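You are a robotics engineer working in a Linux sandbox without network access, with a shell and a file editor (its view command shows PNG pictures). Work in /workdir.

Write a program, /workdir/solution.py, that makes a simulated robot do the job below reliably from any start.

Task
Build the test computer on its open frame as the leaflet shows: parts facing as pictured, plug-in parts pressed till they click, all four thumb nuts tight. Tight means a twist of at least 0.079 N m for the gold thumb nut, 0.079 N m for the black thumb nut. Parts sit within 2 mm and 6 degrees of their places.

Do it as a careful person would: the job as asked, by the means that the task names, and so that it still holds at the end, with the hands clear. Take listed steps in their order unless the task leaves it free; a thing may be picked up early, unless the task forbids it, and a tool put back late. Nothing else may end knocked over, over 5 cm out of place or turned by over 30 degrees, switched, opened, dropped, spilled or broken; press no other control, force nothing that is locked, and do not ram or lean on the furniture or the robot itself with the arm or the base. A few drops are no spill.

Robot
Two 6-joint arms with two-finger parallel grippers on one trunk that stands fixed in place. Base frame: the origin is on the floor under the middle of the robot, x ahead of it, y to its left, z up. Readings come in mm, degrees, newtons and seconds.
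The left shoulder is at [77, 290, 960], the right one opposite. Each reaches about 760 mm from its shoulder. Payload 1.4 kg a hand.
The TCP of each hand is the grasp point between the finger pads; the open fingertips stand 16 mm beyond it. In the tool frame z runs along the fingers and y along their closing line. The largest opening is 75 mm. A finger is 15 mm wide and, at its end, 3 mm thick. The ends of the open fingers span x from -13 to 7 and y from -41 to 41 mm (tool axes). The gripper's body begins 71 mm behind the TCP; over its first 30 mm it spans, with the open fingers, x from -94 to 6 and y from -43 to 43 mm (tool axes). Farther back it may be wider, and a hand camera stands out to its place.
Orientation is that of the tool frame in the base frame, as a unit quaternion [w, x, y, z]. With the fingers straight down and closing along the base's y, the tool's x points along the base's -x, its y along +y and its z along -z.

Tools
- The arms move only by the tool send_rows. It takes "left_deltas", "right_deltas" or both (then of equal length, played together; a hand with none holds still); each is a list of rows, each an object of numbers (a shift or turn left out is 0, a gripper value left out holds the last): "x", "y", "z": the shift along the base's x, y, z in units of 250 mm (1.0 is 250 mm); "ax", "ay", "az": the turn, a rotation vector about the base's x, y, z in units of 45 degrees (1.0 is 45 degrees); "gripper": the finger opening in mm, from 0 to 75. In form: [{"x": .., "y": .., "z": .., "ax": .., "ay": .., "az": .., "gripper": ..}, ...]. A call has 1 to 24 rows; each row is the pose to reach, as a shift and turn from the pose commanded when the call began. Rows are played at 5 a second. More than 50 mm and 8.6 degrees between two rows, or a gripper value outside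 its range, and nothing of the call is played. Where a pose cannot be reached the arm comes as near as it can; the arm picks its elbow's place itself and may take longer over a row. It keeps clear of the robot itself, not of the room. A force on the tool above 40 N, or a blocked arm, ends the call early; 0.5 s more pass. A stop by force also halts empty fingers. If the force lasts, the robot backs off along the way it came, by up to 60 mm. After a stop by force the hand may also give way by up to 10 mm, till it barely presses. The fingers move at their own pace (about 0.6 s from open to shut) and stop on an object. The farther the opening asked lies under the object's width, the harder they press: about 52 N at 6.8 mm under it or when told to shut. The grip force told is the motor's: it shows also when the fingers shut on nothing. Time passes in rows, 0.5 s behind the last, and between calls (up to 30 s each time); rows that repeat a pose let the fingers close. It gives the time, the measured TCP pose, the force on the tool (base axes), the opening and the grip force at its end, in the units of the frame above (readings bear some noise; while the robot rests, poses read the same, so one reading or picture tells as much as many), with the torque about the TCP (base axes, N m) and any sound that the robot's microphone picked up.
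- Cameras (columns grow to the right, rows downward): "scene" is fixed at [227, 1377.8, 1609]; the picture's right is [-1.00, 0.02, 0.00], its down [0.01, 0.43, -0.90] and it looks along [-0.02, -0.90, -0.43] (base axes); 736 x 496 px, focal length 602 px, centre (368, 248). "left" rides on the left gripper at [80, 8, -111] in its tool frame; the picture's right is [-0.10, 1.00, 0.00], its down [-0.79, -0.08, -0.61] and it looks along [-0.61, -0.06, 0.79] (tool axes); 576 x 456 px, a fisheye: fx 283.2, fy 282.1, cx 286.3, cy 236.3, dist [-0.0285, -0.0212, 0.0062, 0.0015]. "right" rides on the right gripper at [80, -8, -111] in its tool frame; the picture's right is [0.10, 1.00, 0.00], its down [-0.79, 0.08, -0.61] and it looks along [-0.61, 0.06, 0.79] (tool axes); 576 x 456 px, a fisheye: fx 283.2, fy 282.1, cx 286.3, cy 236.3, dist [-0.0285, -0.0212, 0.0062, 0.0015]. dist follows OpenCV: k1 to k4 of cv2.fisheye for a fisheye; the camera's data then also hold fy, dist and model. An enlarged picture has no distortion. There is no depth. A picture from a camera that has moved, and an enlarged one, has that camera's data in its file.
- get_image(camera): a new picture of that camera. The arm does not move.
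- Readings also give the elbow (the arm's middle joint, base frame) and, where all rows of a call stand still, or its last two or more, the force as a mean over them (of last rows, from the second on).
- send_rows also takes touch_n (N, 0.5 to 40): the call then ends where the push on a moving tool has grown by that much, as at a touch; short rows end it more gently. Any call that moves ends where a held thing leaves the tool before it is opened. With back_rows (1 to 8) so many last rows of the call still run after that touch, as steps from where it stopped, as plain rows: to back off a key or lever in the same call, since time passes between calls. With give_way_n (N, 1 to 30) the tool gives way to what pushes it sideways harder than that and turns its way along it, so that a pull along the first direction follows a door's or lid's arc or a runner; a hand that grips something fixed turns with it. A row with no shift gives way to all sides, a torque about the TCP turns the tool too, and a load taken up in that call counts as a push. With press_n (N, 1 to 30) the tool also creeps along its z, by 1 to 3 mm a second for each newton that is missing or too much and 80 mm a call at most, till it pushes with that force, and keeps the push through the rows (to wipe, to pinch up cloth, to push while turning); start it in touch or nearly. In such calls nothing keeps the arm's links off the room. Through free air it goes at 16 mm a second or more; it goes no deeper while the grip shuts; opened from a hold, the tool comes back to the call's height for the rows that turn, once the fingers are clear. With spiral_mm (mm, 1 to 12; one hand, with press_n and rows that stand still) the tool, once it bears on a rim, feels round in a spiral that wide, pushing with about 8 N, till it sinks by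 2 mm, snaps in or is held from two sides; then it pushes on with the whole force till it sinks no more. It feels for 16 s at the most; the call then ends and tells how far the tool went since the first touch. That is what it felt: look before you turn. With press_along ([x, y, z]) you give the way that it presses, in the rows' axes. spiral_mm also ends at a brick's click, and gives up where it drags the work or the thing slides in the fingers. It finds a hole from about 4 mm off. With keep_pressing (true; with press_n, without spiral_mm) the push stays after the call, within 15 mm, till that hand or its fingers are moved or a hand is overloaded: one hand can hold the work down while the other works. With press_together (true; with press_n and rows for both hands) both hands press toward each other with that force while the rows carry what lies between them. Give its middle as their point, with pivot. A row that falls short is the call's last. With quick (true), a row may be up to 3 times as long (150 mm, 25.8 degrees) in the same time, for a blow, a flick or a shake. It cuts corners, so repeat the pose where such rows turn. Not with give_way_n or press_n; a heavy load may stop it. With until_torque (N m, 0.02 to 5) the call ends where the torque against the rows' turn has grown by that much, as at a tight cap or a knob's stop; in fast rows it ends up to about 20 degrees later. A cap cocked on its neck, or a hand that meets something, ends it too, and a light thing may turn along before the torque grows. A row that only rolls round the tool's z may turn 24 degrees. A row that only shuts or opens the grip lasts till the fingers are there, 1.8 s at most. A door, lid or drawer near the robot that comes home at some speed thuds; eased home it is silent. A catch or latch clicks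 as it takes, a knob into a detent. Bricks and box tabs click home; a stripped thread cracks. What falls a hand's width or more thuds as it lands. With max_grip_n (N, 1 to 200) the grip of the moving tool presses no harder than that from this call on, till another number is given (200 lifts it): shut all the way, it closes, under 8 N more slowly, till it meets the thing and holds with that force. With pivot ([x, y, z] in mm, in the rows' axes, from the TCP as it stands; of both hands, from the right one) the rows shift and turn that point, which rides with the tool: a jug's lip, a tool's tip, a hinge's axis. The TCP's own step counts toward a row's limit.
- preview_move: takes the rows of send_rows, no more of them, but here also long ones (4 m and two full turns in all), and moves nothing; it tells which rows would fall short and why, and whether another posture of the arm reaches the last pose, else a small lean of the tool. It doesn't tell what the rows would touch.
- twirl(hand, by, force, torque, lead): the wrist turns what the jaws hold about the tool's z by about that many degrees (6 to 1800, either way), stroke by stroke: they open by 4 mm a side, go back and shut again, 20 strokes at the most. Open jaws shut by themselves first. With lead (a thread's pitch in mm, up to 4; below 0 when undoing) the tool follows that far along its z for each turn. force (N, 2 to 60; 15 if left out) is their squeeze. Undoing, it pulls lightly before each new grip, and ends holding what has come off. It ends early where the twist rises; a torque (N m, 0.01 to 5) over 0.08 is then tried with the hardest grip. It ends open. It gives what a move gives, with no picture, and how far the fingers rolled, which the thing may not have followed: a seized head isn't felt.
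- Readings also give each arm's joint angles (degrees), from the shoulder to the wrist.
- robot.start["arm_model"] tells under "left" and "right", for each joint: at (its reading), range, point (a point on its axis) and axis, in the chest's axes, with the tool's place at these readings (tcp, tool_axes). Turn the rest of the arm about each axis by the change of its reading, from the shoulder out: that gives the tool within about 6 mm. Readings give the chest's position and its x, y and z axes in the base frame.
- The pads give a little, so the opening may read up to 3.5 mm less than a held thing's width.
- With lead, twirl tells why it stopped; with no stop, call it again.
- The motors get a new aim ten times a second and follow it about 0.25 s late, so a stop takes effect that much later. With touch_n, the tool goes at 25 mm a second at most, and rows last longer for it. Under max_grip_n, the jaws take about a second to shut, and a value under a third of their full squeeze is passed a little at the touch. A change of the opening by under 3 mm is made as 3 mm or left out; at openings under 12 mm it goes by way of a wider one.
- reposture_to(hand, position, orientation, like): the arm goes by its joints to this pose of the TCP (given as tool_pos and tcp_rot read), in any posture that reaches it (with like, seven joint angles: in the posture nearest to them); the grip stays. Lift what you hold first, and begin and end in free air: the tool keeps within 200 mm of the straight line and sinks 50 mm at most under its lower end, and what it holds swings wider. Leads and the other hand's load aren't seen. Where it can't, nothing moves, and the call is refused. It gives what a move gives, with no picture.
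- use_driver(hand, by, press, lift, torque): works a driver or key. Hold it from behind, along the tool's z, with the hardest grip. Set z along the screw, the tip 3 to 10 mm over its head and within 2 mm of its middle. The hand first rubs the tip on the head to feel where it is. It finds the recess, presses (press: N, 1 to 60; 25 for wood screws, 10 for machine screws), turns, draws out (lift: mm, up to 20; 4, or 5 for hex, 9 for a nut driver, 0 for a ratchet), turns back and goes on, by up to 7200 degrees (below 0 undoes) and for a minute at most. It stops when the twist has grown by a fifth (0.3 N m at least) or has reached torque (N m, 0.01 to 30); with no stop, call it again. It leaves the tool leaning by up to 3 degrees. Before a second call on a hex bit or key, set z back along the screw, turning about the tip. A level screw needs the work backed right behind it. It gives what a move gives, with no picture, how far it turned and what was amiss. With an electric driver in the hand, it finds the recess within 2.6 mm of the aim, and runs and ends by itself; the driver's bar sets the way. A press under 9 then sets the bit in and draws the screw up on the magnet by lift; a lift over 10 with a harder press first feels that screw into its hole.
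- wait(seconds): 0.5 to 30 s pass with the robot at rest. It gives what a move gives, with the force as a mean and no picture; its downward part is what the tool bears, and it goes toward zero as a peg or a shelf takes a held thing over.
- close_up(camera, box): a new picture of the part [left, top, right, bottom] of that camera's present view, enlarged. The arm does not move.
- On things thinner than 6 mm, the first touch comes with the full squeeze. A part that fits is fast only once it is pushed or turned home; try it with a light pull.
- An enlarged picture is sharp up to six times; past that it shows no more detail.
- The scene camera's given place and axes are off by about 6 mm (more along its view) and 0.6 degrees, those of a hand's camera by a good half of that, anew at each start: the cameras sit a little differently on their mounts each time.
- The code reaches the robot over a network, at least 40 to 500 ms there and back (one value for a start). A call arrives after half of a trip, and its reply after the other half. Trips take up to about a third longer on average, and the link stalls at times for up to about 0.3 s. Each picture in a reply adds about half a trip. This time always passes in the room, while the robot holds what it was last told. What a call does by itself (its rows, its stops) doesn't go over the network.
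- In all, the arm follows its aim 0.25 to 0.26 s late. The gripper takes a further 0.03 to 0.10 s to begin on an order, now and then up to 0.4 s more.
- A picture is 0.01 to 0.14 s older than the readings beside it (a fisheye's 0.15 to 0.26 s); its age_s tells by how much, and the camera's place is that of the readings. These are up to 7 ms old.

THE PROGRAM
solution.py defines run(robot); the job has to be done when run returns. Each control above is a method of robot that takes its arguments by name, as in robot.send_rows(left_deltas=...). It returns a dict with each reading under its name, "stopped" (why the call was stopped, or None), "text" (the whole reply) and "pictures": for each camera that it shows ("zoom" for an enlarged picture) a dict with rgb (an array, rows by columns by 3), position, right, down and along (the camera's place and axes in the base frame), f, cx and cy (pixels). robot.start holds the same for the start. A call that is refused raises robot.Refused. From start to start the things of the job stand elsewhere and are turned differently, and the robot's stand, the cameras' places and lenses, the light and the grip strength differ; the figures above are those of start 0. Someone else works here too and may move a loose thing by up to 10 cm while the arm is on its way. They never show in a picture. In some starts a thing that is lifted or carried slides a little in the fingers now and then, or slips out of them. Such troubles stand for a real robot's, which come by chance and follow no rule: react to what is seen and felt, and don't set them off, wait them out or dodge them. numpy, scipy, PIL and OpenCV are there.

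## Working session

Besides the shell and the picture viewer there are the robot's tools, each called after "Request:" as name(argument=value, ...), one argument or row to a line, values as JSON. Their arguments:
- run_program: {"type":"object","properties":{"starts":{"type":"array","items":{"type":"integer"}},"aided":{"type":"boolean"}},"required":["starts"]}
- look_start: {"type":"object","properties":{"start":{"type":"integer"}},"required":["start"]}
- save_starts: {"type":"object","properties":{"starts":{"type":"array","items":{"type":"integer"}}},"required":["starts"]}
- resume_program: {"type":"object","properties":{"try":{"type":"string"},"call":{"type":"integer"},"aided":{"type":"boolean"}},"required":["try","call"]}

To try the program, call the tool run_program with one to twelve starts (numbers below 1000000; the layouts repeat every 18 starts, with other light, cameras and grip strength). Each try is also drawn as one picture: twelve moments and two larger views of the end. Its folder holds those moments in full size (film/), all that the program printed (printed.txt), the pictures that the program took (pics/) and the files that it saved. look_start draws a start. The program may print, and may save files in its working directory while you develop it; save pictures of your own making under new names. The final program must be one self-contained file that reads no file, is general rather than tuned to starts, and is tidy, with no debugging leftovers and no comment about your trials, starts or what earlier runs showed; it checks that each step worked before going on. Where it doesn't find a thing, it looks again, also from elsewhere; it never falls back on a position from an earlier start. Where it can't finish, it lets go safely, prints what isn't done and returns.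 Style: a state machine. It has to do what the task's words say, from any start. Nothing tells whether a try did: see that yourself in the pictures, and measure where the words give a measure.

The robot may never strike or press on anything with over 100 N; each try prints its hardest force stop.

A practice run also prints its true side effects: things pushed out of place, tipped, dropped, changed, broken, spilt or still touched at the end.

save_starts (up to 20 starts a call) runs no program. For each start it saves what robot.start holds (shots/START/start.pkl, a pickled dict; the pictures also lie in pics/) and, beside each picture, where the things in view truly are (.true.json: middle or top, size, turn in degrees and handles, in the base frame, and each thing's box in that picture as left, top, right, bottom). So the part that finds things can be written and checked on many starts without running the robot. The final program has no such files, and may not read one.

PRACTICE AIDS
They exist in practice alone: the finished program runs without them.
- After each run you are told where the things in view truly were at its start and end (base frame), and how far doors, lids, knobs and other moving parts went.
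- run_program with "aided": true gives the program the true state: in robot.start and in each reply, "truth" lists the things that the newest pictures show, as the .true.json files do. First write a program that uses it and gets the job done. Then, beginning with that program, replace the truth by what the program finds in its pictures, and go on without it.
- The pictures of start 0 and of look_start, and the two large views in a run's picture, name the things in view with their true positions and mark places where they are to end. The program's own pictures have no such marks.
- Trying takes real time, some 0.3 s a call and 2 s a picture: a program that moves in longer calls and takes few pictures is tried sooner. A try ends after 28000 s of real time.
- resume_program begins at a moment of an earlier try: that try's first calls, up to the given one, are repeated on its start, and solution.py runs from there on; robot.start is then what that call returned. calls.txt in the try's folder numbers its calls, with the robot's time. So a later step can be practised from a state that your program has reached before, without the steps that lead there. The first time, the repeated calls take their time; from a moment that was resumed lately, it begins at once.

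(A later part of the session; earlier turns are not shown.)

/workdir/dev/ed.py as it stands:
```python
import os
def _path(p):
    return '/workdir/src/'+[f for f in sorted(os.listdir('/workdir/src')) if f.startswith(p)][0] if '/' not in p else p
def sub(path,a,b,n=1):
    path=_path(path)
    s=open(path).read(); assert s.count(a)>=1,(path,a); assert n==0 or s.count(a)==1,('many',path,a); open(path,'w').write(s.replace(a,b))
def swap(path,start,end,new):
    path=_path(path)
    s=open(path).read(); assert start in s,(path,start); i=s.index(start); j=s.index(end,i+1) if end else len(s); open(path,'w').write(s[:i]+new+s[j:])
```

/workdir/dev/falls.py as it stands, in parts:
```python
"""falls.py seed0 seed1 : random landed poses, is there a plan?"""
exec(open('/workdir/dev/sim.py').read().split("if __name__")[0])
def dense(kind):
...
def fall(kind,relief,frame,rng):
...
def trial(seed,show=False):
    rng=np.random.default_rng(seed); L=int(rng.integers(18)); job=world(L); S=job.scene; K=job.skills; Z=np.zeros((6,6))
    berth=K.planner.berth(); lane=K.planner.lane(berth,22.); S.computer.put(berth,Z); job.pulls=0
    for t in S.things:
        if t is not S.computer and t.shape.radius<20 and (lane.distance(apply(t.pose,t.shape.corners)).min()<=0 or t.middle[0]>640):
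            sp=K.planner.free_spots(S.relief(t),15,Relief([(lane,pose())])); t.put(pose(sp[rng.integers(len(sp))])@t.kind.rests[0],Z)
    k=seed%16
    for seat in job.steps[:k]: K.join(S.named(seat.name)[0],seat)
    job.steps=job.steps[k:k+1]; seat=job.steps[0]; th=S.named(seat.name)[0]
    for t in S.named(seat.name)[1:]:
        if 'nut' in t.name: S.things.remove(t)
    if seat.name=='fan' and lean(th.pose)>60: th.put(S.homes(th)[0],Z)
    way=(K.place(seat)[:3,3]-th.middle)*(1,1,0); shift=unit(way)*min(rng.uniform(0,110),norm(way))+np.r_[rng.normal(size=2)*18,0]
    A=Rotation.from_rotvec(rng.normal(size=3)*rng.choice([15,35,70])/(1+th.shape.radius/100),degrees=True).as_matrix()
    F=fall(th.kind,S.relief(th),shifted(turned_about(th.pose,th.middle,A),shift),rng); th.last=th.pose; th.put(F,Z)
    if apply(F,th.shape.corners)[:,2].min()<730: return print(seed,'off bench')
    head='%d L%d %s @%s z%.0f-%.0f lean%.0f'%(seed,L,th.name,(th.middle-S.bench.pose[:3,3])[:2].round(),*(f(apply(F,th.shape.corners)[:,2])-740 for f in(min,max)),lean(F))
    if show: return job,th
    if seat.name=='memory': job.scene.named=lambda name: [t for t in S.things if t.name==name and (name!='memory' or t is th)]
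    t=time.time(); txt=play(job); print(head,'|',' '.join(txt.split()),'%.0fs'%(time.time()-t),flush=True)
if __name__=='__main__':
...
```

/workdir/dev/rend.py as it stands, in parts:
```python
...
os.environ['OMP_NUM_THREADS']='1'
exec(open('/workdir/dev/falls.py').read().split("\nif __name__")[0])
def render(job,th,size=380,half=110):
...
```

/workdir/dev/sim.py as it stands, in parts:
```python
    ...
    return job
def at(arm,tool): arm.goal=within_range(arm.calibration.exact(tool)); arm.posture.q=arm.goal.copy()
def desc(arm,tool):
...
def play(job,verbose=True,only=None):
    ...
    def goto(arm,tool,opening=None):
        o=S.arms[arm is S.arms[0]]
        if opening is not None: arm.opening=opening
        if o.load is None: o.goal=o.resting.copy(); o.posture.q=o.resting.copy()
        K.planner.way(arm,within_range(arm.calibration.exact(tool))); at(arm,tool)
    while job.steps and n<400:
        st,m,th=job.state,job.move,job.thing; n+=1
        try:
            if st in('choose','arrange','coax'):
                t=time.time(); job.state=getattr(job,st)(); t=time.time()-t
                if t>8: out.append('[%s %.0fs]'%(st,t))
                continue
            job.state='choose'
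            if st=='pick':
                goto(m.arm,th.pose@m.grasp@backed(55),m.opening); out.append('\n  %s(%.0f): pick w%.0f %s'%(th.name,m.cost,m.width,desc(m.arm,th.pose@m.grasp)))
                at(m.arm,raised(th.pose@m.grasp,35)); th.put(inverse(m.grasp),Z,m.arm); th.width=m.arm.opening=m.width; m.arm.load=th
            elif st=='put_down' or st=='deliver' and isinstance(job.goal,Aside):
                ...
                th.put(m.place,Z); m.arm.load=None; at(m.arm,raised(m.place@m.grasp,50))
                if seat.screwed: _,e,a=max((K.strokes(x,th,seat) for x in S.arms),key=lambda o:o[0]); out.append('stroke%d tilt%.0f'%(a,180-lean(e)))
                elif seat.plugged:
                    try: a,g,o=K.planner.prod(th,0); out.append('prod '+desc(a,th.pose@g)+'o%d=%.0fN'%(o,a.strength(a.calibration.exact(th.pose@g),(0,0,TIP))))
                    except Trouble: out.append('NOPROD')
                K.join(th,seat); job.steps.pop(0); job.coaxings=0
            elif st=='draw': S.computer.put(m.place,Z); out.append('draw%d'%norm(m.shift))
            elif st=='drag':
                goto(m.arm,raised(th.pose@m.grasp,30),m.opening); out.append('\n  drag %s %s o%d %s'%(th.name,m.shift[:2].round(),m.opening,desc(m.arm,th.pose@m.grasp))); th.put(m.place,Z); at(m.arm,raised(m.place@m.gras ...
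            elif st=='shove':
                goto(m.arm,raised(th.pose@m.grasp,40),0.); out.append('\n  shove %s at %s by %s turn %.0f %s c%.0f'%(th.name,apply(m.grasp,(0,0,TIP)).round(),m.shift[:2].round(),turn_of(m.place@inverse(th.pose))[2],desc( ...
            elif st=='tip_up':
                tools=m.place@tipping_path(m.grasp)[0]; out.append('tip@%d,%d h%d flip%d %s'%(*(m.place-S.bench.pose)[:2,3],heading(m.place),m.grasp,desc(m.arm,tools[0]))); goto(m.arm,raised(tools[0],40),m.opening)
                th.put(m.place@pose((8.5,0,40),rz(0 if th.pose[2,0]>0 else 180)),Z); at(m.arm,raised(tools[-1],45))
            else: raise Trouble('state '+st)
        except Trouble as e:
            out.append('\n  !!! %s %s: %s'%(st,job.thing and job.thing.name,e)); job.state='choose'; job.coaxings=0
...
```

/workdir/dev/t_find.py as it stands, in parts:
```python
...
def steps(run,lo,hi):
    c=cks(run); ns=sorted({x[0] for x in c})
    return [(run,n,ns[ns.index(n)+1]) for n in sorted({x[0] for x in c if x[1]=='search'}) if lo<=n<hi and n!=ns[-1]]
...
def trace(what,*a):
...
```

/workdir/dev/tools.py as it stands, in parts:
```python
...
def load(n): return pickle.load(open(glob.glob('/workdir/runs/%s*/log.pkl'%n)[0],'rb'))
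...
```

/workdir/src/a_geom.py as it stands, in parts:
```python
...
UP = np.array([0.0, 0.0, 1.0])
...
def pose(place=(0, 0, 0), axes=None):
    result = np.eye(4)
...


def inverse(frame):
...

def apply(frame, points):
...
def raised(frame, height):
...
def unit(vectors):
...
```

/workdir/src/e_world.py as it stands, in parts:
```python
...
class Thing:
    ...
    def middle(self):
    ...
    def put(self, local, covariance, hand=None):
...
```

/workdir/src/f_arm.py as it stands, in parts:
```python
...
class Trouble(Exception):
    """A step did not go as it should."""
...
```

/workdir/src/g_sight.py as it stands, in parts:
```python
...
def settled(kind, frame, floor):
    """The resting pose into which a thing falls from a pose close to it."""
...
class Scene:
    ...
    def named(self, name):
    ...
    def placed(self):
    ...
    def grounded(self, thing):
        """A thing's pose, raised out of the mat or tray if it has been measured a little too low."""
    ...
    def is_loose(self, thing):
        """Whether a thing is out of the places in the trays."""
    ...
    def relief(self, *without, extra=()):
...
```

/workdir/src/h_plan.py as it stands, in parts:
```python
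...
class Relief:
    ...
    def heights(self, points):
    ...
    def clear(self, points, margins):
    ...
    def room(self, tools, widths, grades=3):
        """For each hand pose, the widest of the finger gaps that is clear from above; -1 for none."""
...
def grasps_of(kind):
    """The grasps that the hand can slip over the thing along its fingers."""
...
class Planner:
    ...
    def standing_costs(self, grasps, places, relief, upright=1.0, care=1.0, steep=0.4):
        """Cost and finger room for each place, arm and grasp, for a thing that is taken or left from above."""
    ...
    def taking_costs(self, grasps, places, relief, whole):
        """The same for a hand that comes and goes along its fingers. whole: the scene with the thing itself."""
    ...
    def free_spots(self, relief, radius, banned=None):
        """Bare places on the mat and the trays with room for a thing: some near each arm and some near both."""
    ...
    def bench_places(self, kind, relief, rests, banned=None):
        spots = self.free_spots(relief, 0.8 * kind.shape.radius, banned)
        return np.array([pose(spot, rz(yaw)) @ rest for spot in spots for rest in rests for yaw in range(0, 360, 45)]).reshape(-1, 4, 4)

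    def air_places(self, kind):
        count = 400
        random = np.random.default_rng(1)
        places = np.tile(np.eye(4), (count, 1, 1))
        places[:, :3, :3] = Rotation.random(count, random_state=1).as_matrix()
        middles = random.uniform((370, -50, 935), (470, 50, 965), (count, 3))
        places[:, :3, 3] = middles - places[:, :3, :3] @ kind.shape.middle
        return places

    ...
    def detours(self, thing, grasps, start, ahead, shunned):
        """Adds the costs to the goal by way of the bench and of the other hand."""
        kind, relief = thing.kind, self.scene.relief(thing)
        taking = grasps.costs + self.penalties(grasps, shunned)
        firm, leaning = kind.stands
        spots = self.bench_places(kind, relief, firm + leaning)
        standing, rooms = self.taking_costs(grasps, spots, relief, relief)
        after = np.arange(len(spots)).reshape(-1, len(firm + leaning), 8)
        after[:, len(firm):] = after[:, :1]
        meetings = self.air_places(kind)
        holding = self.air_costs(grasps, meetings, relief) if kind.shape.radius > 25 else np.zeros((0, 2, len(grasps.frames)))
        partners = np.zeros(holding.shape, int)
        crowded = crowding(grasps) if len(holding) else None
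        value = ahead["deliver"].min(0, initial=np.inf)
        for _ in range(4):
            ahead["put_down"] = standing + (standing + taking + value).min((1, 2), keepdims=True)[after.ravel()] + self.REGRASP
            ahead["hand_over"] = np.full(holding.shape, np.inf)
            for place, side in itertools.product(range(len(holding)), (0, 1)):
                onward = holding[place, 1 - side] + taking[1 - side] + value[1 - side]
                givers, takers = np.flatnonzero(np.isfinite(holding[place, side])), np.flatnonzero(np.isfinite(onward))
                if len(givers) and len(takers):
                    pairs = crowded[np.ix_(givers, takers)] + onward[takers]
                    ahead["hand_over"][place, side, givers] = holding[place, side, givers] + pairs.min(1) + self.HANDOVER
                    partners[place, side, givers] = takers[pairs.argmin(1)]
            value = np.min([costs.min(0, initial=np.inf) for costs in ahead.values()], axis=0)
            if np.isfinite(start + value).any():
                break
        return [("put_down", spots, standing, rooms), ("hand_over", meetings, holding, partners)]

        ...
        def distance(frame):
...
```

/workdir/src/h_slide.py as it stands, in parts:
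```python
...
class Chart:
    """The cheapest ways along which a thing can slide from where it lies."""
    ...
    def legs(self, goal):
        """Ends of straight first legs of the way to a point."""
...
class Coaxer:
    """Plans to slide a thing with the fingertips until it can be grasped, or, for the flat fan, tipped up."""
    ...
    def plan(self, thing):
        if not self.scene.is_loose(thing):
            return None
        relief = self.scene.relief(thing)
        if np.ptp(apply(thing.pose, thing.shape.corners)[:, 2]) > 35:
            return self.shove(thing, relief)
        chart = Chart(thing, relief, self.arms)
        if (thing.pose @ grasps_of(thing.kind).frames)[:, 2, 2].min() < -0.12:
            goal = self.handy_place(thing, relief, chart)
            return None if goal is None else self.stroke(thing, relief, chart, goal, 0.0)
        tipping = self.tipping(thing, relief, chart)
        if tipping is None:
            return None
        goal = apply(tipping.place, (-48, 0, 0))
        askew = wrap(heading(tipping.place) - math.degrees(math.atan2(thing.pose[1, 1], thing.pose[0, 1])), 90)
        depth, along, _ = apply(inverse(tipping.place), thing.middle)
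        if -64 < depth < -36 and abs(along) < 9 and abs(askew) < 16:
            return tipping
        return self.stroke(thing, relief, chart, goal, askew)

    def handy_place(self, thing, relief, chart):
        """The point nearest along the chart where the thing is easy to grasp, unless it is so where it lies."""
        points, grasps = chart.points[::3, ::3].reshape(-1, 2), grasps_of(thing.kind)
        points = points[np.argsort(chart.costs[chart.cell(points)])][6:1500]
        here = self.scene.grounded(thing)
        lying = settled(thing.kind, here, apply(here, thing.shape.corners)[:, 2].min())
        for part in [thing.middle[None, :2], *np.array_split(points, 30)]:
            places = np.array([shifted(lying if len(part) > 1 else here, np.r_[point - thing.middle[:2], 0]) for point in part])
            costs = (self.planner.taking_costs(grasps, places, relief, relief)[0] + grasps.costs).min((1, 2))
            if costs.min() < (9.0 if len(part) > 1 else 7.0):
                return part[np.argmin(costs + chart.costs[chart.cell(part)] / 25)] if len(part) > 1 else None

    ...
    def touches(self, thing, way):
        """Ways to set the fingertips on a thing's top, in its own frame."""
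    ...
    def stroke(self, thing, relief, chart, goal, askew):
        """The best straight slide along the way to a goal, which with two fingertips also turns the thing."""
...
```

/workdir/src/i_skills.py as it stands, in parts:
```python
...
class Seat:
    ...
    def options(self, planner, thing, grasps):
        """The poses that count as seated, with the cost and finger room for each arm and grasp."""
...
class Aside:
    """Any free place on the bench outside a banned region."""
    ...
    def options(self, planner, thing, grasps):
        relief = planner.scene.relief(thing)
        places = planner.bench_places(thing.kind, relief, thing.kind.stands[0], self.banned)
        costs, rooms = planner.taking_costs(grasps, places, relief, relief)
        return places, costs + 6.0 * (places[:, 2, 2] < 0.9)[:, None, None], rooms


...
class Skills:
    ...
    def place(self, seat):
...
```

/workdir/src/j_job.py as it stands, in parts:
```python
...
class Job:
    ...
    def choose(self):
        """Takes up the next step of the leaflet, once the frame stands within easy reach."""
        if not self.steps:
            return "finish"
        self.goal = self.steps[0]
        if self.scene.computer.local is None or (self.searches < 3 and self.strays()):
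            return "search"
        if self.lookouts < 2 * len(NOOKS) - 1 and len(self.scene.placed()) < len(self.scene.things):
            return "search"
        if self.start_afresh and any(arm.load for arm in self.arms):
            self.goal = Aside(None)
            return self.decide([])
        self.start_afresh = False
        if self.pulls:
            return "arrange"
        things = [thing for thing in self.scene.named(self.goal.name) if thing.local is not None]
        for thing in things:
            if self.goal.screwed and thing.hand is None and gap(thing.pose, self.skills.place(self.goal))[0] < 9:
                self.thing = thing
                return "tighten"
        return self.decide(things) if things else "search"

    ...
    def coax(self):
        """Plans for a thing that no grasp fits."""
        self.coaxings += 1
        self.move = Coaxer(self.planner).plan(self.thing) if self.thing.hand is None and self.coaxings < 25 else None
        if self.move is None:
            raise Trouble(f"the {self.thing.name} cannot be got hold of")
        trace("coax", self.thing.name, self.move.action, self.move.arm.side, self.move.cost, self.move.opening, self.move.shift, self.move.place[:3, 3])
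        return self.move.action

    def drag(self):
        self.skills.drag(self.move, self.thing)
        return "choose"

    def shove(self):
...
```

```bash
cd /workdir; cp -r src old/src_2005; cat > /tmp/e4.py <<'EOF'
exec(open('/workdir/dev/ed.py').read())
H='/workdir/src/h_slide.py'; J='/workdir/src/j_job.py'
sub(H,'''        relief = self.scene.relief(thing)
        if np.ptp(apply(thing.pose, thing.shape.corners)[:, 2]) > 35:
            return self.shove(thing, relief)
        chart = Chart(thing, relief, self.arms)
        if (thing.pose @ grasps_of(thing.kind).frames)[:, 2, 2].min() < -0.12:
            goal = self.handy_place(thing, relief, chart)
            return None if goal is None else self.stroke(thing, relief, chart, goal, 0.0)
''','''        relief, here = self.scene.relief(thing), self.scene.grounded(thing)
        lying = settled(thing.kind, here, apply(here, thing.shape.corners)[:, 2].min())
        if np.ptp(apply(lying, thing.shape.corners)[:, 2]) > 35:
            return self.shove(thing, relief)
        chart = Chart(thing, relief, self.arms)
        if (lying @ grasps_of(thing.kind).frames)[:, 2, 2].min() < -0.12:
            goal = self.handy_place(thing, here, lying, relief, chart)
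            return None if goal is None else self.stroke(thing, relief, chart, goal, 0.0)
''')
sub(H,'def handy_place(self, thing, relief, chart):','def handy_place(self, thing, here, lying, relief, chart):')
sub(H,'''        here = self.scene.grounded(thing)
        lying = settled(thing.kind, here, apply(here, thing.shape.corners)[:, 2].min())
        for part''','''        for part''')
sub(J,'''        if self.start_afresh and any(arm.load for arm in self.arms):
''','''        if any(arm.load and (self.start_afresh or not self.pulls and arm.load.name != self.goal.name) for arm in self.arms):
''')
sub(J,'''        if self.move is None:
            raise Trouble(f"the {self.thing.name} cannot be got hold of")
        trace("coax"''','''        if self.move is None:
            return "make_room"
        trace("coax"''')
sub(J,'''    def drag(self):
''','''    def make_room(self):
        """Sets aside the nearest part that hems a thing in."""
        def apart(other):
            return other.shape.distance(apply(inverse(other.pose) @ self.thing.pose, self.thing.shape.corners)).min()

        others = [other for other in self.scene.placed() if other not in (self.thing, self.scene.computer) and self.scene.is_loose(other)]
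        for other in sorted(others, key=apart) if self.thing.hand is None and self.coaxings < 28 else ():
            self.move = self.planner.plan(other, Aside(None), self.shunned) if apart(other) < 45 else None
            if self.move is not None:
                self.thing = other
                return "pick"
        raise Trouble(f"the {self.thing.name} cannot be got hold of")

    def drag(self):
''')
S='/workdir/dev/sim.py'
sub(S,"if st in('choose','arrange','coax'):","if st in('choose','arrange','coax','make_room'):")
sub(S,"th.put(m.place,Z); at(m.arm,raised(m.place@m.grasp,45))","th.put(LAND(th,m.place),Z); at(m.arm,raised(m.place@m.grasp,45))")
sub(S,"def at(arm,tool)","LAND=lambda th,F:F\ndef at(arm,tool)")
sub('/workdir/dev/falls.py',"    t=time.time(); txt=play(job)","    globals()['LAND']=lambda t,F: fall(t.kind,S.relief(t),F,rng)\n    t=time.time(); txt=play(job)")
EOF
python3 /tmp/e4.py; cat src/e_world.py | sed -n 1,178p; export OMP_NUM_THREADS=1; (python3 dev/falls.py 10 25 32 33 > /tmp/f1.txt &  python3 dev/falls.py 49 44 76 92 > /tmp/f2.txt; wait); cut -c1-900 /tmp/f1.txt /tmp/f2.txt
```

```text
# ------------------------------------------------------- what is known, and how well

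class Belief:
    """A Kalman filter over the arms' calibration and the poses of all things."""

    def __init__(self):
        self.covariance = np.zeros((0, 0))
        self.members = []

    def enrol(self, member, covariance):
        size = len(self.covariance)
        member.slot = slice(size, size + len(covariance))
        self.covariance = np.pad(self.covariance, (0, len(covariance)))
        self.members.append(member)
        self.reset(member, covariance)

    def reset(self, member, covariance):
        self.covariance[member.slot] = self.covariance[:, member.slot] = 0.0
        self.covariance[member.slot, member.slot] = covariance

    def loosen(self, member, covariance):
        self.covariance[member.slot, member.slot] += covariance

    def derive(self, member, rows, covariance):
        """Makes a member's error follow from the others', to within a covariance."""
        shared = rows @ self.covariance
        self.covariance[member.slot], self.covariance[:, member.slot] = shared, shared.T
        self.covariance[member.slot, member.slot] = shared @ rows.T + covariance

    def rows(self, member, block):
        result = np.zeros((len(block), len(self.covariance)))
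        result[:, member.slot] = block
        return result

    def doubt(self, rows):
        return rows @ self.covariance @ rows.T

    def learn(self, rows, prior, value, posterior):
        """Takes in what has been learnt of a quantity: its prior covariance, its value and its new covariance."""
        gain = np.linalg.solve(prior, rows @ self.covariance).T
        change = gain @ value
        for member in self.members:
            member.correct(change[member.slot])
        self.covariance -= gain @ (prior - posterior) @ gain.T
        self.covariance = (self.covariance + self.covariance.T) / 2

    def tie(self, rows, covariance):
        """Takes in that a quantity is as expected, to within a covariance."""
        prior = self.doubt(rows) + covariance
        self.learn(rows, prior, np.zeros(len(rows)), np.zeros_like(prior))


class Posture:
    """Joint readings and the direction in which each joint moved last."""

    def __init__(self, q, trend):
        self.q, self.trend = np.array(q, float), np.array(trend, float)


class Calibration:
    """Where a hand and its camera truly are for given joint readings."""

    STAND, JOINTS, DRIFT, MOUNT = slice(0, 6), slice(6, 36), slice(30, 36), slice(36, 42)
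    WANDER = np.array([0.07, 0.1, 0.12, 0.25, 0.2, 0.2])
    SPREAD = np.concatenate([(1.0, 1.0, 2.0, 0.15, 0.15, 0.15), (0.5, 0.8, 1.5, 3.0, 1.8, 2.0),
                             (0.2, 0.4, 0.3, 0.6, 1.2, 0.3), (0.01, 0.6, 1.0, 3.0, 5.0, 12.0),
                             (0.08, 0.05, 0.03, 0.05, 0.06, 0.05), WANDER, (3.0, 3.0, 3.5, 0.35, 0.35, 0.5)])
    USUAL = np.array([0.0, 30.0, 80.0, 50.0, 90.0, 0.0])

    def __init__(self, chain, mount, belief):
        self.chain, self.mount, self.belief = chain, mount, belief
        self.values = np.zeros(len(self.SPREAD))
        belief.enrol(self, np.diag(self.SPREAD ** 2))

    def correct(self, change):
        self.values = self.values + change

    def terms(self, posture):
        """Each joint's error is made of an offset, a scale error, sag, backlash and a slow drift."""
        points, hinges, tool = self.chain.links(posture.q)
        weight = (np.cross(UP, apply(tool, (-35.0, 0.0, -95.0)) - points) * hinges).sum(1) / 300
        return np.hstack([np.eye(6), np.diag((posture.q - self.USUAL) / 50), np.diag(weight),
                          np.diag(posture.trend), np.eye(6)])

    def stand(self):
        return twisted(np.eye(4), self.chain.base, self.values[self.STAND])

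    def errors(self, posture):
        return self.terms(posture) @ self.values[self.JOINTS]

    def tool(self, posture):
        return self.stand() @ self.chain.tool(posture.q + self.errors(posture))

    def eye(self, posture):
        return self.tool(posture) @ twisted(self.mount, self.mount[:3, 3], self.values[self.MOUNT])

    def tool_rows(self, posture, point):
        """How the hand's twist about a point depends on the filter's state."""
        points, hinges, _ = self.chain.links(posture.q + self.errors(posture))
        points, hinges = apply(self.stand(), points), hinges @ self.stand()[:3, :3].T
        block = np.zeros((6, len(self.values)))
        block[:, self.STAND] = lever(pose(points[0]), point)
        block[:, self.JOINTS] = np.vstack([np.radians(np.cross(hinges, point - points)).T, hinges.T]) @ self.terms(posture)
        return self.belief.rows(self, block)

    def eye_rows(self, posture, point):
        rows = self.tool_rows(posture, point)
        rows[:, self.slot][:, self.MOUNT] = lever(pose(self.eye(posture)[:3, 3], self.tool(posture)[:3, :3]), point)
        return rows

    def wander(self, distance):
        """Lets the drift forget itself over a distance (degrees) that the joints have moved."""
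        keep = math.exp(-distance / 60.0)
        index = np.arange(self.slot.start, self.slot.stop)[self.DRIFT]
        covariance = self.belief.covariance
        covariance[index] *= keep
        covariance[:, index] *= keep
        covariance[index, index] += (1 - keep ** 2) * self.WANDER ** 2
        self.values[self.DRIFT] *= keep

    def exact(self, tool, trend=np.zeros(6)):
        """Joint readings at which the hand truly has a pose."""
        true = q = self.chain.joints(inverse(self.stand()) @ tool)
        for _ in range(3):
            q = true - self.errors(Posture(q, trend))
        return q

    def roughly(self, tools):
        """Joint readings, to about a degree, for many true poses."""
        true = self.chain.joints(inverse(self.stand()) @ tools)
        offsets, scales = self.values[self.JOINTS].reshape(5, 6)[:2]
        q = true - offsets - scales * (true - self.USUAL) / 50
        q[..., 2] = np.minimum(q[..., 2], 19.0 + 4.0 * (true[..., 2] - 14.5))
        return q

    def leeway(self, tools):
        return leeway(self.roughly(tools))


class Thing:
    """A thing on the bench or in a hand. Its pose is kept in the world, or in the tool frame while it is held."""

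    def __init__(self, name, kind, belief):
        self.name, self.kind, self.shape, self.belief = name, kind, kind.shape, belief
        self.local, self.hand, self.width, self.seen, self.last = None, None, 0.0, False, None
        belief.enrol(self, np.zeros((6, 6)))

    @property
    def pose(self):
        return self.local if self.hand is None else self.hand.tool @ self.local

    @property
    def middle(self):
        return apply(self.pose, self.shape.middle)

    def put(self, local, covariance, hand=None):
        self.local, self.hand, self.seen = local, hand, self.seen and hand is None
        self.belief.reset(self, covariance)

    def put_on(self, carrier, local, covariance):
        self.local, self.hand = carrier.pose @ local, None
        self.belief.derive(self, carrier.rows(self.middle), covariance)

    def forget(self):
        self.last, self.local, self.hand, self.seen = self.pose, None, None, False

    def correct(self, change):
        if self.local is not None:
            self.local = twisted(self.local, apply(self.local, self.shape.middle), change)

    def rows(self, point):
        """How the thing's twist about a point depends on the filter's state."""
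        if self.hand is None:
            return self.belief.rows(self, lever(pose(self.middle), point))
        own = self.belief.rows(self, lever(pose(self.middle, self.hand.tool[:3, :3]), point))
        return own + self.hand.calibration.tool_rows(self.hand.posture, point)
10 L13 memory @[-127. -480.] z4-17 lean76 | drag memory [-3. 15.] o0 r15/96 drag memory [14. 1.] o0 r15/98 drag memory [-4. 9.] o0 r15/91 drag memory [14. 19.] o0 r15/91 drag memory [-7. 34.] o0 r0/78 memory(20): pick w33 r-14/89 over r56/101 -> w7 l38/81 SEAT l15/118 gap3 30N prod l0/97o46=54N 13s
25 L9 memory @[-190. -476.] z0-14 lean76 | drag memory [-33. 3.] o0 r15/111 memory(24): pick w33 r15/110 over r37/74 -> w7 l-62/135 SEAT l15/85 gap7 20N prod l10/65o0=25N 9s
32 L15 mainboard @[-14. -41.] z19-49 lean0 | !!! make_room mainboard: the mainboard cannot be got hold of 1s
33 L15 gold nut @[-139. -543.] z4-19 lean0 | drag gold nut [ -1. -27.] o0 r15/122 heat sink(3): pick w20 r-15/81 down@390,-460 l0 r-15/94 !!! make_room gold nut: the gold nut cannot be got hold of 4s
49 L0 gold nut @[ -10. -645.] z4-17 lean90 | !!! make_room gold nut: the gold nut cannot be got hold of 1s
44 L12 fan @[-108. -387.] z4-58 lean90 | drag fan [-102. -23.] o54 r30/86 drag fan [-12. -41.] o54 r0/102 drag fan [ 1. -124.] o54 r0/109 drag fan [ 9. -111.] o54 r0/118 drag fan [ 27. -21.] o54 r0/118 drag fan [27. -3.] o54 r0/117 tip@-167,-654 h90 flip-90 r20/91 [choose 9s] fan(24): pick w25 r0/101 [choose 8s] down@460,-370 l0 r0/95 fan(11): pick w25 r30/94 SEAT r30/63 gap7 17N prod l0/77o0=41N 34s
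76 L10 fan @[ -33. -412.] z0-40 lean79 | drag fan [118. 12.] o0 l-30/92 drag fan [ 20. -15.] o54 r45/72 drag fan [ 45. -101.] o54 r45/57 drag fan [ -1. -126.] o0 r30/48 drag fan [-15. -45.] o0 r30/59 drag fan [-50. -25.] o0 r-15/57 drag fan [-97. 2.] o54 r30/77 tip@-11,-654 h90 flip-90 r20/54 [choose 8s] fan(17): pick w25 r30/114 SEAT r30/42 gap7 16N prod l0/87o0=44N 29s
92 L8 fan @[-118. -412.] z0-37 lean88 | drag fan [48. 17.] o54 r15/82 drag fan [68. -8.] o0 r-15/82 drag fan [33. 69.] o54 r45/88 drag fan [ 5. 50.] o54 r45/67 drag fan [ 55. 110.] o0 l45/58 drag fan [25. 65.] o0 l45/58 drag fan [ 10. 125.] o0 l45/55 drag fan [-5. 85.] o0 l45/59 drag fan [-15. 30.] o54 l55/59 drag fan [-62. 12.] o54 l55/66 drag fan [-127. 1.] o54 l45/77 drag fan [-47. 2.] o54 l0/64 tip@-131,104 h-90 flip0 l-20/57 fan(46): pick w25 l60/154 down@660,-90 l0 l60/37 fan(18): pick w25 r45/62 SEAT r45/83 gap7 16N prod l20/53o0=26N 51s
```

```bash
cd /workdir; export OMP_NUM_THREADS=1; grep -n "def is_loose" -A8 src/g_sight.py; grep -n "def grounded" -A12 src/g_sight.py; grep -n "def settled" -A10 src/*.py; cat > /tmp/d.py <<'EOF'
exec(open('/workdir/dev/falls.py').read().split("\nif __name__")[0])
for s in (32,33,49):
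    job,th=trial(s,True); S=job.scene; P=job.planner
    g=grasps_of(th.kind); c,r=P.taking_costs(g,S.grounded(th)[None],S.relief(th),S.relief()); c2,_=P.standing_costs(g,S.grounded(th)[None],S.relief(th))
    print(s,th.name,'loose',S.is_loose(th),'take',np.isfinite(c).sum(),np.isfinite(c2).sum(), th.pose[:3,3], S.computer.pose[:3,3])
    for o in S.placed():
        if o in (th,S.computer): continue
        d=o.shape.distance(apply(inverse(o.pose)@th.pose,th.shape.corners)).min()
        if d<45:
            g=grasps_of(o.kind); c,r=P.taking_costs(g,S.grounded(o)[None],S.relief(o),S.relief()); pl,co,_=Aside(None).options(P,o,g); m=P.plan(o,Aside(None))
            print('   ',o.name,round(d),'loose',S.is_loose(o),'take',np.isfinite(c).sum(),'places',len(pl),np.isfinite(co).sum(),m and (m.action,m.cost))
EOF
python3 /tmp/d.py
```

```text
82:    def is_loose(self, thing):
83-        """Whether a thing is out of the places in the trays."""
84-        return not any(gap(home, thing.pose)[0] < 25 and lean(thing.pose) < 25 for home in self.homes(thing))
85-
86-    def distrust(self, point):
87-        """Has the things near a mishap measured anew when they next come into view."""
88-        for thing in self.placed():
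89-            if thing.hand is None and thing is not self.computer and norm((thing.middle - point)[:2]) < thing.shape.radius + 70:
90-                self.belief.loosen(thing, SETTLED)
77:    def grounded(self, thing):
78-        """A thing's pose, raised out of the mat or tray if it has been measured a little too low."""
79-        floor = min(self.bare.heights(thing.middle), BENCH_TOP + 4.0)
80-        return raised(thing.pose, max(floor - apply(thing.pose, thing.shape.corners)[:, 2].min(), 0.0))
81-
82-    def is_loose(self, thing):
83-        """Whether a thing is out of the places in the trays."""
84-        return not any(gap(home, thing.pose)[0] < 25 and lean(thing.pose) < 25 for home in self.homes(thing))
85-
86-    def distrust(self, point):
87-        """Has the things near a mishap measured anew when they next come into view."""
88-        for thing in self.placed():
89-            if thing.hand is None and thing is not self.computer and norm((thing.middle - point)[:2]) < thing.shape.radius + 70:
src/g_sight.py:37:def settled(kind, frame, floor):
src/g_sight.py-38-    """The resting pose into which a thing falls from a pose close to it."""
src/g_sight.py-39-    best = None
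src/g_sight.py-40-    for rest, k in itertools.product(kind.rests, range(kind.repeats)):
src/g_sight.py-41-        rest = rest @ pose(axes=rz(360 * k / kind.repeats))
src/g_sight.py-42-        swing = frame[:3, :3] @ rest[:3, :3].T
src/g_sight.py-43-        if best is None or swing[2, 2] > best[0]:
src/g_sight.py-44-            best = swing[2, 2], pose(axes=rz(heading(swing))) @ rest
src/g_sight.py-45-    lowest = kind.shape.corners[apply(frame, kind.shape.corners)[:, 2].argmin()]
src/g_sight.py-46-    return shifted(best[1], np.r_[(apply(frame, lowest) - apply(best[1], lowest))[:2], floor])
src/g_sight.py-47-
32 mainboard loose True take 3 3 [551.17 254.1  761.62] [431.  53. 740.]
    processor 31 loose False take 10 places 88 72 ('pick', np.float64(10.721355633000638))
    contact frame 26 loose False take 59 places 264 708 ('pick', np.float64(9.188688063204328))
33 gold nut loose True take 0 0 [ 426.16 -247.96  744.02] [431.  53. 740.]
    memory 17 loose False take 94 places 176 57 ('pick', np.float64(26.52049022010001))
    memory 4 loose False take 82 places 176 57 ('pick', np.float64(26.536259232266485))
    heat sink 37 loose True take 7 places 440 4192 ('pick', np.float64(2.8486256158485164))
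49 gold nut loose True take 0 0 [ 561.67 -252.31  750.66] [431. 153. 740.]
    card 4 loose False take 35 places 216 1407 ('pick', np.float64(21.453180749295342))
```

```bash
cd /workdir; export OMP_NUM_THREADS=1; python3 - <<'EOF'
exec(open('/workdir/dev/ed.py').read())
sub('/workdir/src/j_job.py','''        others = [other for other in self.scene.placed() if other not in (self.thing, self.scene.computer) and self.scene.is_loose(other)]
''','''        others = [other for other in self.scene.placed() if other not in (self.thing, self.scene.computer)]
''')
EOF
cat > /tmp/d.py <<'EOF'
exec(open('/workdir/dev/falls.py').read().split("\nif __name__")[0])
for s in (32,):
    job,th=trial(s,True); S=job.scene; P=job.planner
    g=grasps_of(th.kind); c,r=P.taking_costs(g,S.grounded(th)[None],S.relief(th),S.relief()); 
    pl,co,_=job.steps[0].options(P,th,g)
    print(th.pose.round(2)); print(c.round(1)); print(co.round(1)); print(g.frames[:,:3,2].round(2),g.frames[:,:3,3].round(), g.rooms)
    print(S.relief(th).room(pl[0]@g.frames,g.widths))
EOF
python3 /tmp/d.py;  python3 dev/falls.py 33 49
```

```text
[[  0.01   1.     0.   551.17]
 [ -1.     0.01  -0.01 254.1 ]
 [ -0.01   0.     1.   761.62]
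 [  0.     0.     0.     1.  ]]
[[[inf inf inf 0.7 inf 1.1 2.  inf inf inf inf inf inf inf inf inf]
  [inf inf inf inf inf inf inf inf inf inf inf inf inf inf inf inf]]]
[[[ 1.6  inf  2.5  inf  8.3  inf  inf  inf  inf  inf  inf 13.7  6.4  6.3  3.8  7. ]
  [ inf 10.5  inf  4.3  inf  6.6 13.6  inf  inf  inf  inf  inf  inf  inf  inf  inf]]]
[[ 0.    0.   -1.  ]
 [ 0.    0.   -1.  ]
 [ 0.    0.26 -0.97]
 [ 0.    0.26 -0.97]
 [ 0.    0.5  -0.87]
 [ 0.    0.5  -0.87]
 [ 0.    0.71 -0.71]
 [ 0.    0.87 -0.5 ]
 [ 0.    0.97 -0.26]
 [ 0.   -0.97 -0.26]
 [ 0.   -0.87 -0.5 ]
 [ 0.   -0.71 -0.71]
 [ 0.   -0.5  -0.87]
 [ 0.   -0.5  -0.87]
 [ 0.   -0.26 -0.97]
 [ 0.   -0.26 -0.97]] [[-54.   0.  17.]
 [-54.   0.  17.]
 [-54.  -4.  18.]
 [-54.  -4.  18.]
 [-54.  -8.  18.]
 [-54.  -8.  18.]
 [-54. -13.  17.]
 [-54. -19.  14.]
 [-54. -29.  11.]
 [-54.  29.  11.]
 [-54.  19.  14.]
 [-54.  13.  17.]
 [-54.   8.  18.]
 [-54.   8.  18.]
 [-54.   4.  18.]
 [-54.   4.  18.]] [2 2 2 2 2 2 2 2 2 2 2 2 2 2 2 2]
[ 2  2  2  2  1  2  2 -1 -1 -1 -1  2  2  2  2  2]
33 L15 gold nut @[-139. -543.] z4-19 lean0 | drag gold nut [ -1. -27.] o0 r15/122 memory(27): pick w7 r3/96 over r59/103 -> w33 l50/111 down@600,136 l89 l30/66 gold nut(12): pick w14 r30/118 SEAT r30/67 gap7 stroke240 tilt0 10s
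49 L0 gold nut @[ -10. -645.] z4-17 lean90 | card(21): pick w17 r15/66 over r-51/70 -> w17 l67/130 down@581,182 l90 l30/69 !!! make_room gold nut: the gold nut cannot be got hold of 13s
```

```bash
cd /workdir; export OMP_NUM_THREADS=1; python3 - <<'EOF'
exec(open('/workdir/dev/ed.py').read())
P='/workdir/src/h_plan.py'
sub(P,'''        spots = self.free_spots(relief, 0.8 * kind.shape.radius, banned)
''','''        spots = self.free_spots(relief, 0.7 * kind.shape.radius, banned)
''')
sub(P,'''    def air_places(self, kind):
''','''    def leaving_costs(self, kind, grasps, places, relief):
        """The costs of taking a thing at free places, where it fits there."""
        costs, rooms = self.taking_costs(grasps, places, relief, relief)
        points = placed(places, kind.skin)
        costs[~relief.clear(points + 3.0 * UP, np.full(points.shape[1], 2))] = np.inf
        return costs, rooms

    def air_places(self, kind):
''')
sub(P,"standing, rooms = self.taking_costs(grasps, spots, relief, relief)","standing, rooms = self.leaving_costs(kind, grasps, spots, relief)")
sub('/workdir/src/i_skills.py',"costs, rooms = planner.taking_costs(grasps, places, relief, relief)","costs, rooms = planner.leaving_costs(thing.kind, grasps, places, relief)")
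EOF
cat > /tmp/d.py <<'EOF'
exec(open('/workdir/dev/falls.py').read().split("\nif __name__")[0])
job,th=trial(49,True); S=job.scene; P=job.planner; S.things.remove(S.named('card')[0])
C=Coaxer(P); relief=S.relief(th); here=S.grounded(th); lying=settled(th.kind,here,apply(here,th.shape.corners)[:,2].min())
ch=Chart(th,relief,S.arms); g=C.handy_place(th,here,lying,relief,ch); print(th.middle,g, ch.legs(g) if g is not None else 0)
print((relief.heights(th.middle[:2]+np.stack(np.meshgrid(np.arange(-30,31,3),np.arange(-30,31,3),indexing='ij'),-1))-740).round().astype(int))
for end in ch.legs(g):
    sh=np.r_[end-th.middle[:2],0]; t=C.touches(th,unit(sh)); print(len(t.frames), np.isfinite(P.standing_costs(t,raised(th.pose,3.5)[None],S.relief())[0]).sum())
EOF
python3 /tmp/d.py &  python3 dev/falls.py 32; wait
```

```text
[ 554.64 -249.96  750.65] None 0
[[ 0  0  0  0  0  0  0  4  4  4  4  4  4 12 11 12  4  4  4  4  4]
 [ 0  0  0  0  0  0  0  4  4  4  4  4  4 12 11 12  4  4  4  4  4]
 [ 0  0  0  0  0  0  0  4  4  4  4  4  4 12 11 12  4  4  4  4  4]
 [ 0  0  0  0  0  0  0  4  4  4  4  4  4 12 11 12  4  4  4  4  4]
 [ 0  0  0  0  0  0  0  4  4  4  4  4  4 12 11 12  4  4  4  4  4]
 [ 0  0  0  0  0  0  0  4  4  4  4  4  4 12 11 12  4  4  4  4  4]
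 [ 0  0  0  0  0  0  0  4  4  4  4  4  4 12 11 12  4  4  4  4  4]
 [ 0  0  0  0  0  0  0  4  4  4  4  4  4 12 11 12  4  4  4  4  4]
 [ 0  0  0  0  0  0  0  4  4  4  4  4  4 12 11 12  4  4  4  4  4]
 [ 0  0  0  0  0  0  0  4  4  4  4  4  4 12 11 12  4  4  4  4  4]
 [ 0  0  0  0  0  0  0  4  4  4  4  4  4 12 11 12  4  4  4  4  4]
 [ 0  0  0  0  0  0  0  4  4  4  4  4  4 12 11 12  4  4  4  4  4]
 [ 0  0  0  0  0  0  0  4  4  4  4  4  4 12 11 12  4  4  4  4  4]
 [ 0  0  0  0  0  0  0  4  4  4  4  4  4 12 11 12  4  4  4  4  4]
 [ 0  0  0  0  0  0  0  4  4  4  4  4  4 12 11 12  4  4  4  4  4]
 [ 0  0  0  0  0  0  0  4  4  4  4  4  4 12 11 12  4  4  4  4  4]
 [ 0  0  0  0  0  0  0  4  4  4  4  4  4 12 11 12  4  4  4  4  4]
 [ 0  0  0  0  0  0  0  4  4  4  4  4  4 12 11 12  4  4  4  4  4]
 [ 0  0  0  0  0  0  0  4  4  4  4  4  4 12 11 12  4  4  4  4  4]
 [ 0  0  0  0  0  0  0  4  4  4  4  4  4 12 11 12  4  4  4  4  4]
 [ 0  0  0  0  0  0  0  4  4  4  4  4  4 12 11 12  4  4  4  4  4]]
32 L15 mainboard @[-14. -41.] z19-49 lean0 | contact frame(9): pick w54 l30/111 down@610,90 l0 l30/54 processor(6): pick w40 l0/108 down@460,370 l0 l0/87 processor(9): pick w40 l0/87 down@460,370 l0 l0/87 processor(9): pick w40 l0/87 down@460,370 l0 l0/87 processor(9): pick w40 l0/87 down@460,370 l0 l0/87 processor(9): pick w40 l0/87 down@460,370 l0 l0/87 processor(9): pick w40 l0/87 down@460,370 l0 l0/87 processor(9): pick w40 l0/87 down@460,370 l0 l0/87 processor(9): pick w40 l0/87 down@460,370 l0 l0/87 processor(9): pick w40 l0/87 down@460,370 l0 l0/87 processor(9): pick w40 l0/87 down@460,370 l0 l0/87 processor(9): pick w40 l0/87 down@460,370 l0 l0/87 processor(9): pick w40 l0/87 down@460,370 l0 l0/87 processor(9): pick w40 l0/87 down@460,370 l0 l0/87 processor(9): pick w40 l0/87 down@460,370 l0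 l0/87 processor(9): pick w40 l0/87 down@460,370 l0 l0/87 processor(9): pick w40 l0/87 down@460,370 l0 l0/87 processor(9): pick w40 l0/87 down@460,370 l0 l0/87 processor(9): pick w40 l0/87 down@460,370 l0 l0/87 processor(9): pick w40 l0/87 down@460,370 l0 l0/87 processor(9): pick w40 l0/87 down@460,370 l0 l0/87 processor(9): pick w40 l0/87 down@460,370 l0 l0/87 processor(9): pick w40 l0/87 down@460,370 l0 l0/87 processor(9): pick w40 l0/87 down@460,370 l0 l0/87 processor(9): pick w40 l0/87 down@460,370 l0 l0/87 processor(9): pick w40 l0/87 down@460,370 l0 l0/87 processor(9): pick w40 l0/87 down@460,370 l0 l0/87 !!! make_room mainboard: the mainboard cannot be got hold of 27sTraceback (most recent call last):
  File "/tmp/d.py", line 6, in <module>
    for end in ch.legs(g):
               ~~~~~~~^^^
  File "/workdir/src/h_slide.py", line 37, in legs
    cells = [self.cell(goal)]
             ~~~~~~~~~^^^^^^
  File "/workdir/src/h_slide.py", line 32, in cell
    cells = np.rint((point[..., :2] - Relief.CORNER) / self.STEP).astype(int)
                     ~~~~~^^^^^^^^^
TypeError: 'NoneType' object is not subscriptable
```

```bash
cd /workdir; export OMP_NUM_THREADS=1; cat > /tmp/d.py <<'EOF'
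exec(open('/workdir/dev/falls.py').read().split("\nif __name__")[0])
for s in (49,32):
    job,th=trial(s,True); S=job.scene; P=job.planner
    if s==49: S.things.remove(S.named('card')[0])
    g=grasps_of(th.kind); c,r=P.taking_costs(g,S.grounded(th)[None],S.relief(th),S.relief()); print(s,th.pose.round(2),np.isfinite(c).sum(),c.min())
    pl,co,_=job.steps[0].options(P,th,g); ahead={'deliver':co}
    st=P.detours(th,g,c[0],ahead,[]); print(len(st[0][1]),np.isfinite(st[0][2]).sum(),np.isfinite(ahead['put_down']).sum(),np.isfinite(ahead['put_down']+c[0]).sum(),np.isfinite(st[0][2]+c[0]).sum())
    print(np.unique(st[0][1][:,:3,3].round(-1),axis=0)[:12]); print(P.plan(th,job.steps[0]))
    rel=S.relief(th); sp=sum(cv2.distanceTransform((np.abs(rel.plain - f) < 1.0).astype(np.uint8), cv2.DIST_L2, 5) for f in (740,744)); print(sp.max(),th.shape.radius)
EOF
python3 /tmp/d.py; grep -n "def trays" -A25 src/*.py | head -60
```

```text
49 [[   0.17    0.26   -0.95  561.67]
 [   0.53    0.79    0.32 -252.31]
 [   0.83   -0.55   -0.    750.66]
 [   0.      0.      0.      1.  ]] 3 3.688599895088543
720 50336 50336 0 0
[[ 350.   -0.  750.]
 [ 360.  -10.  750.]
 [ 360.    0.  740.]
 [ 360.   10.  750.]
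 [ 370.    0.  750.]
 [ 410.   10.  750.]
 [ 420. -360.  750.]
 [ 420. -200.  750.]
 [ 420.   -0.  750.]
 [ 420.   10.  740.]
 [ 420.   20.  750.]
 [ 430. -370.  750.]]
None
180.0 12.127673931962386
32 [[  0.01   1.     0.   551.17]
 [ -1.     0.01  -0.01 254.1 ]
 [ -0.01   0.     1.   761.62]
 [  0.     0.     0.     1.  ]] 3 0.7486734862007383
56 0 0 0 0
[[620.  40. 740.]
 [620.  50. 740.]
 [620.  60. 740.]
 [620.  80. 740.]
 [620.  90. 740.]
 [620. 100. 740.]
 [630.  40. 740.]
 [630.  60. 740.]
 [630.  80. 740.]
 [630. 100. 740.]
 [640.  40. 740.]
 [640.  50. 740.]]
None
180.0 121.26850374272786
src/d_models.py:211:def trays():
src/d_models.py-212-    return [(board_tray_model(), pose()), (rack_model(), pose(RACK_AT))]
```

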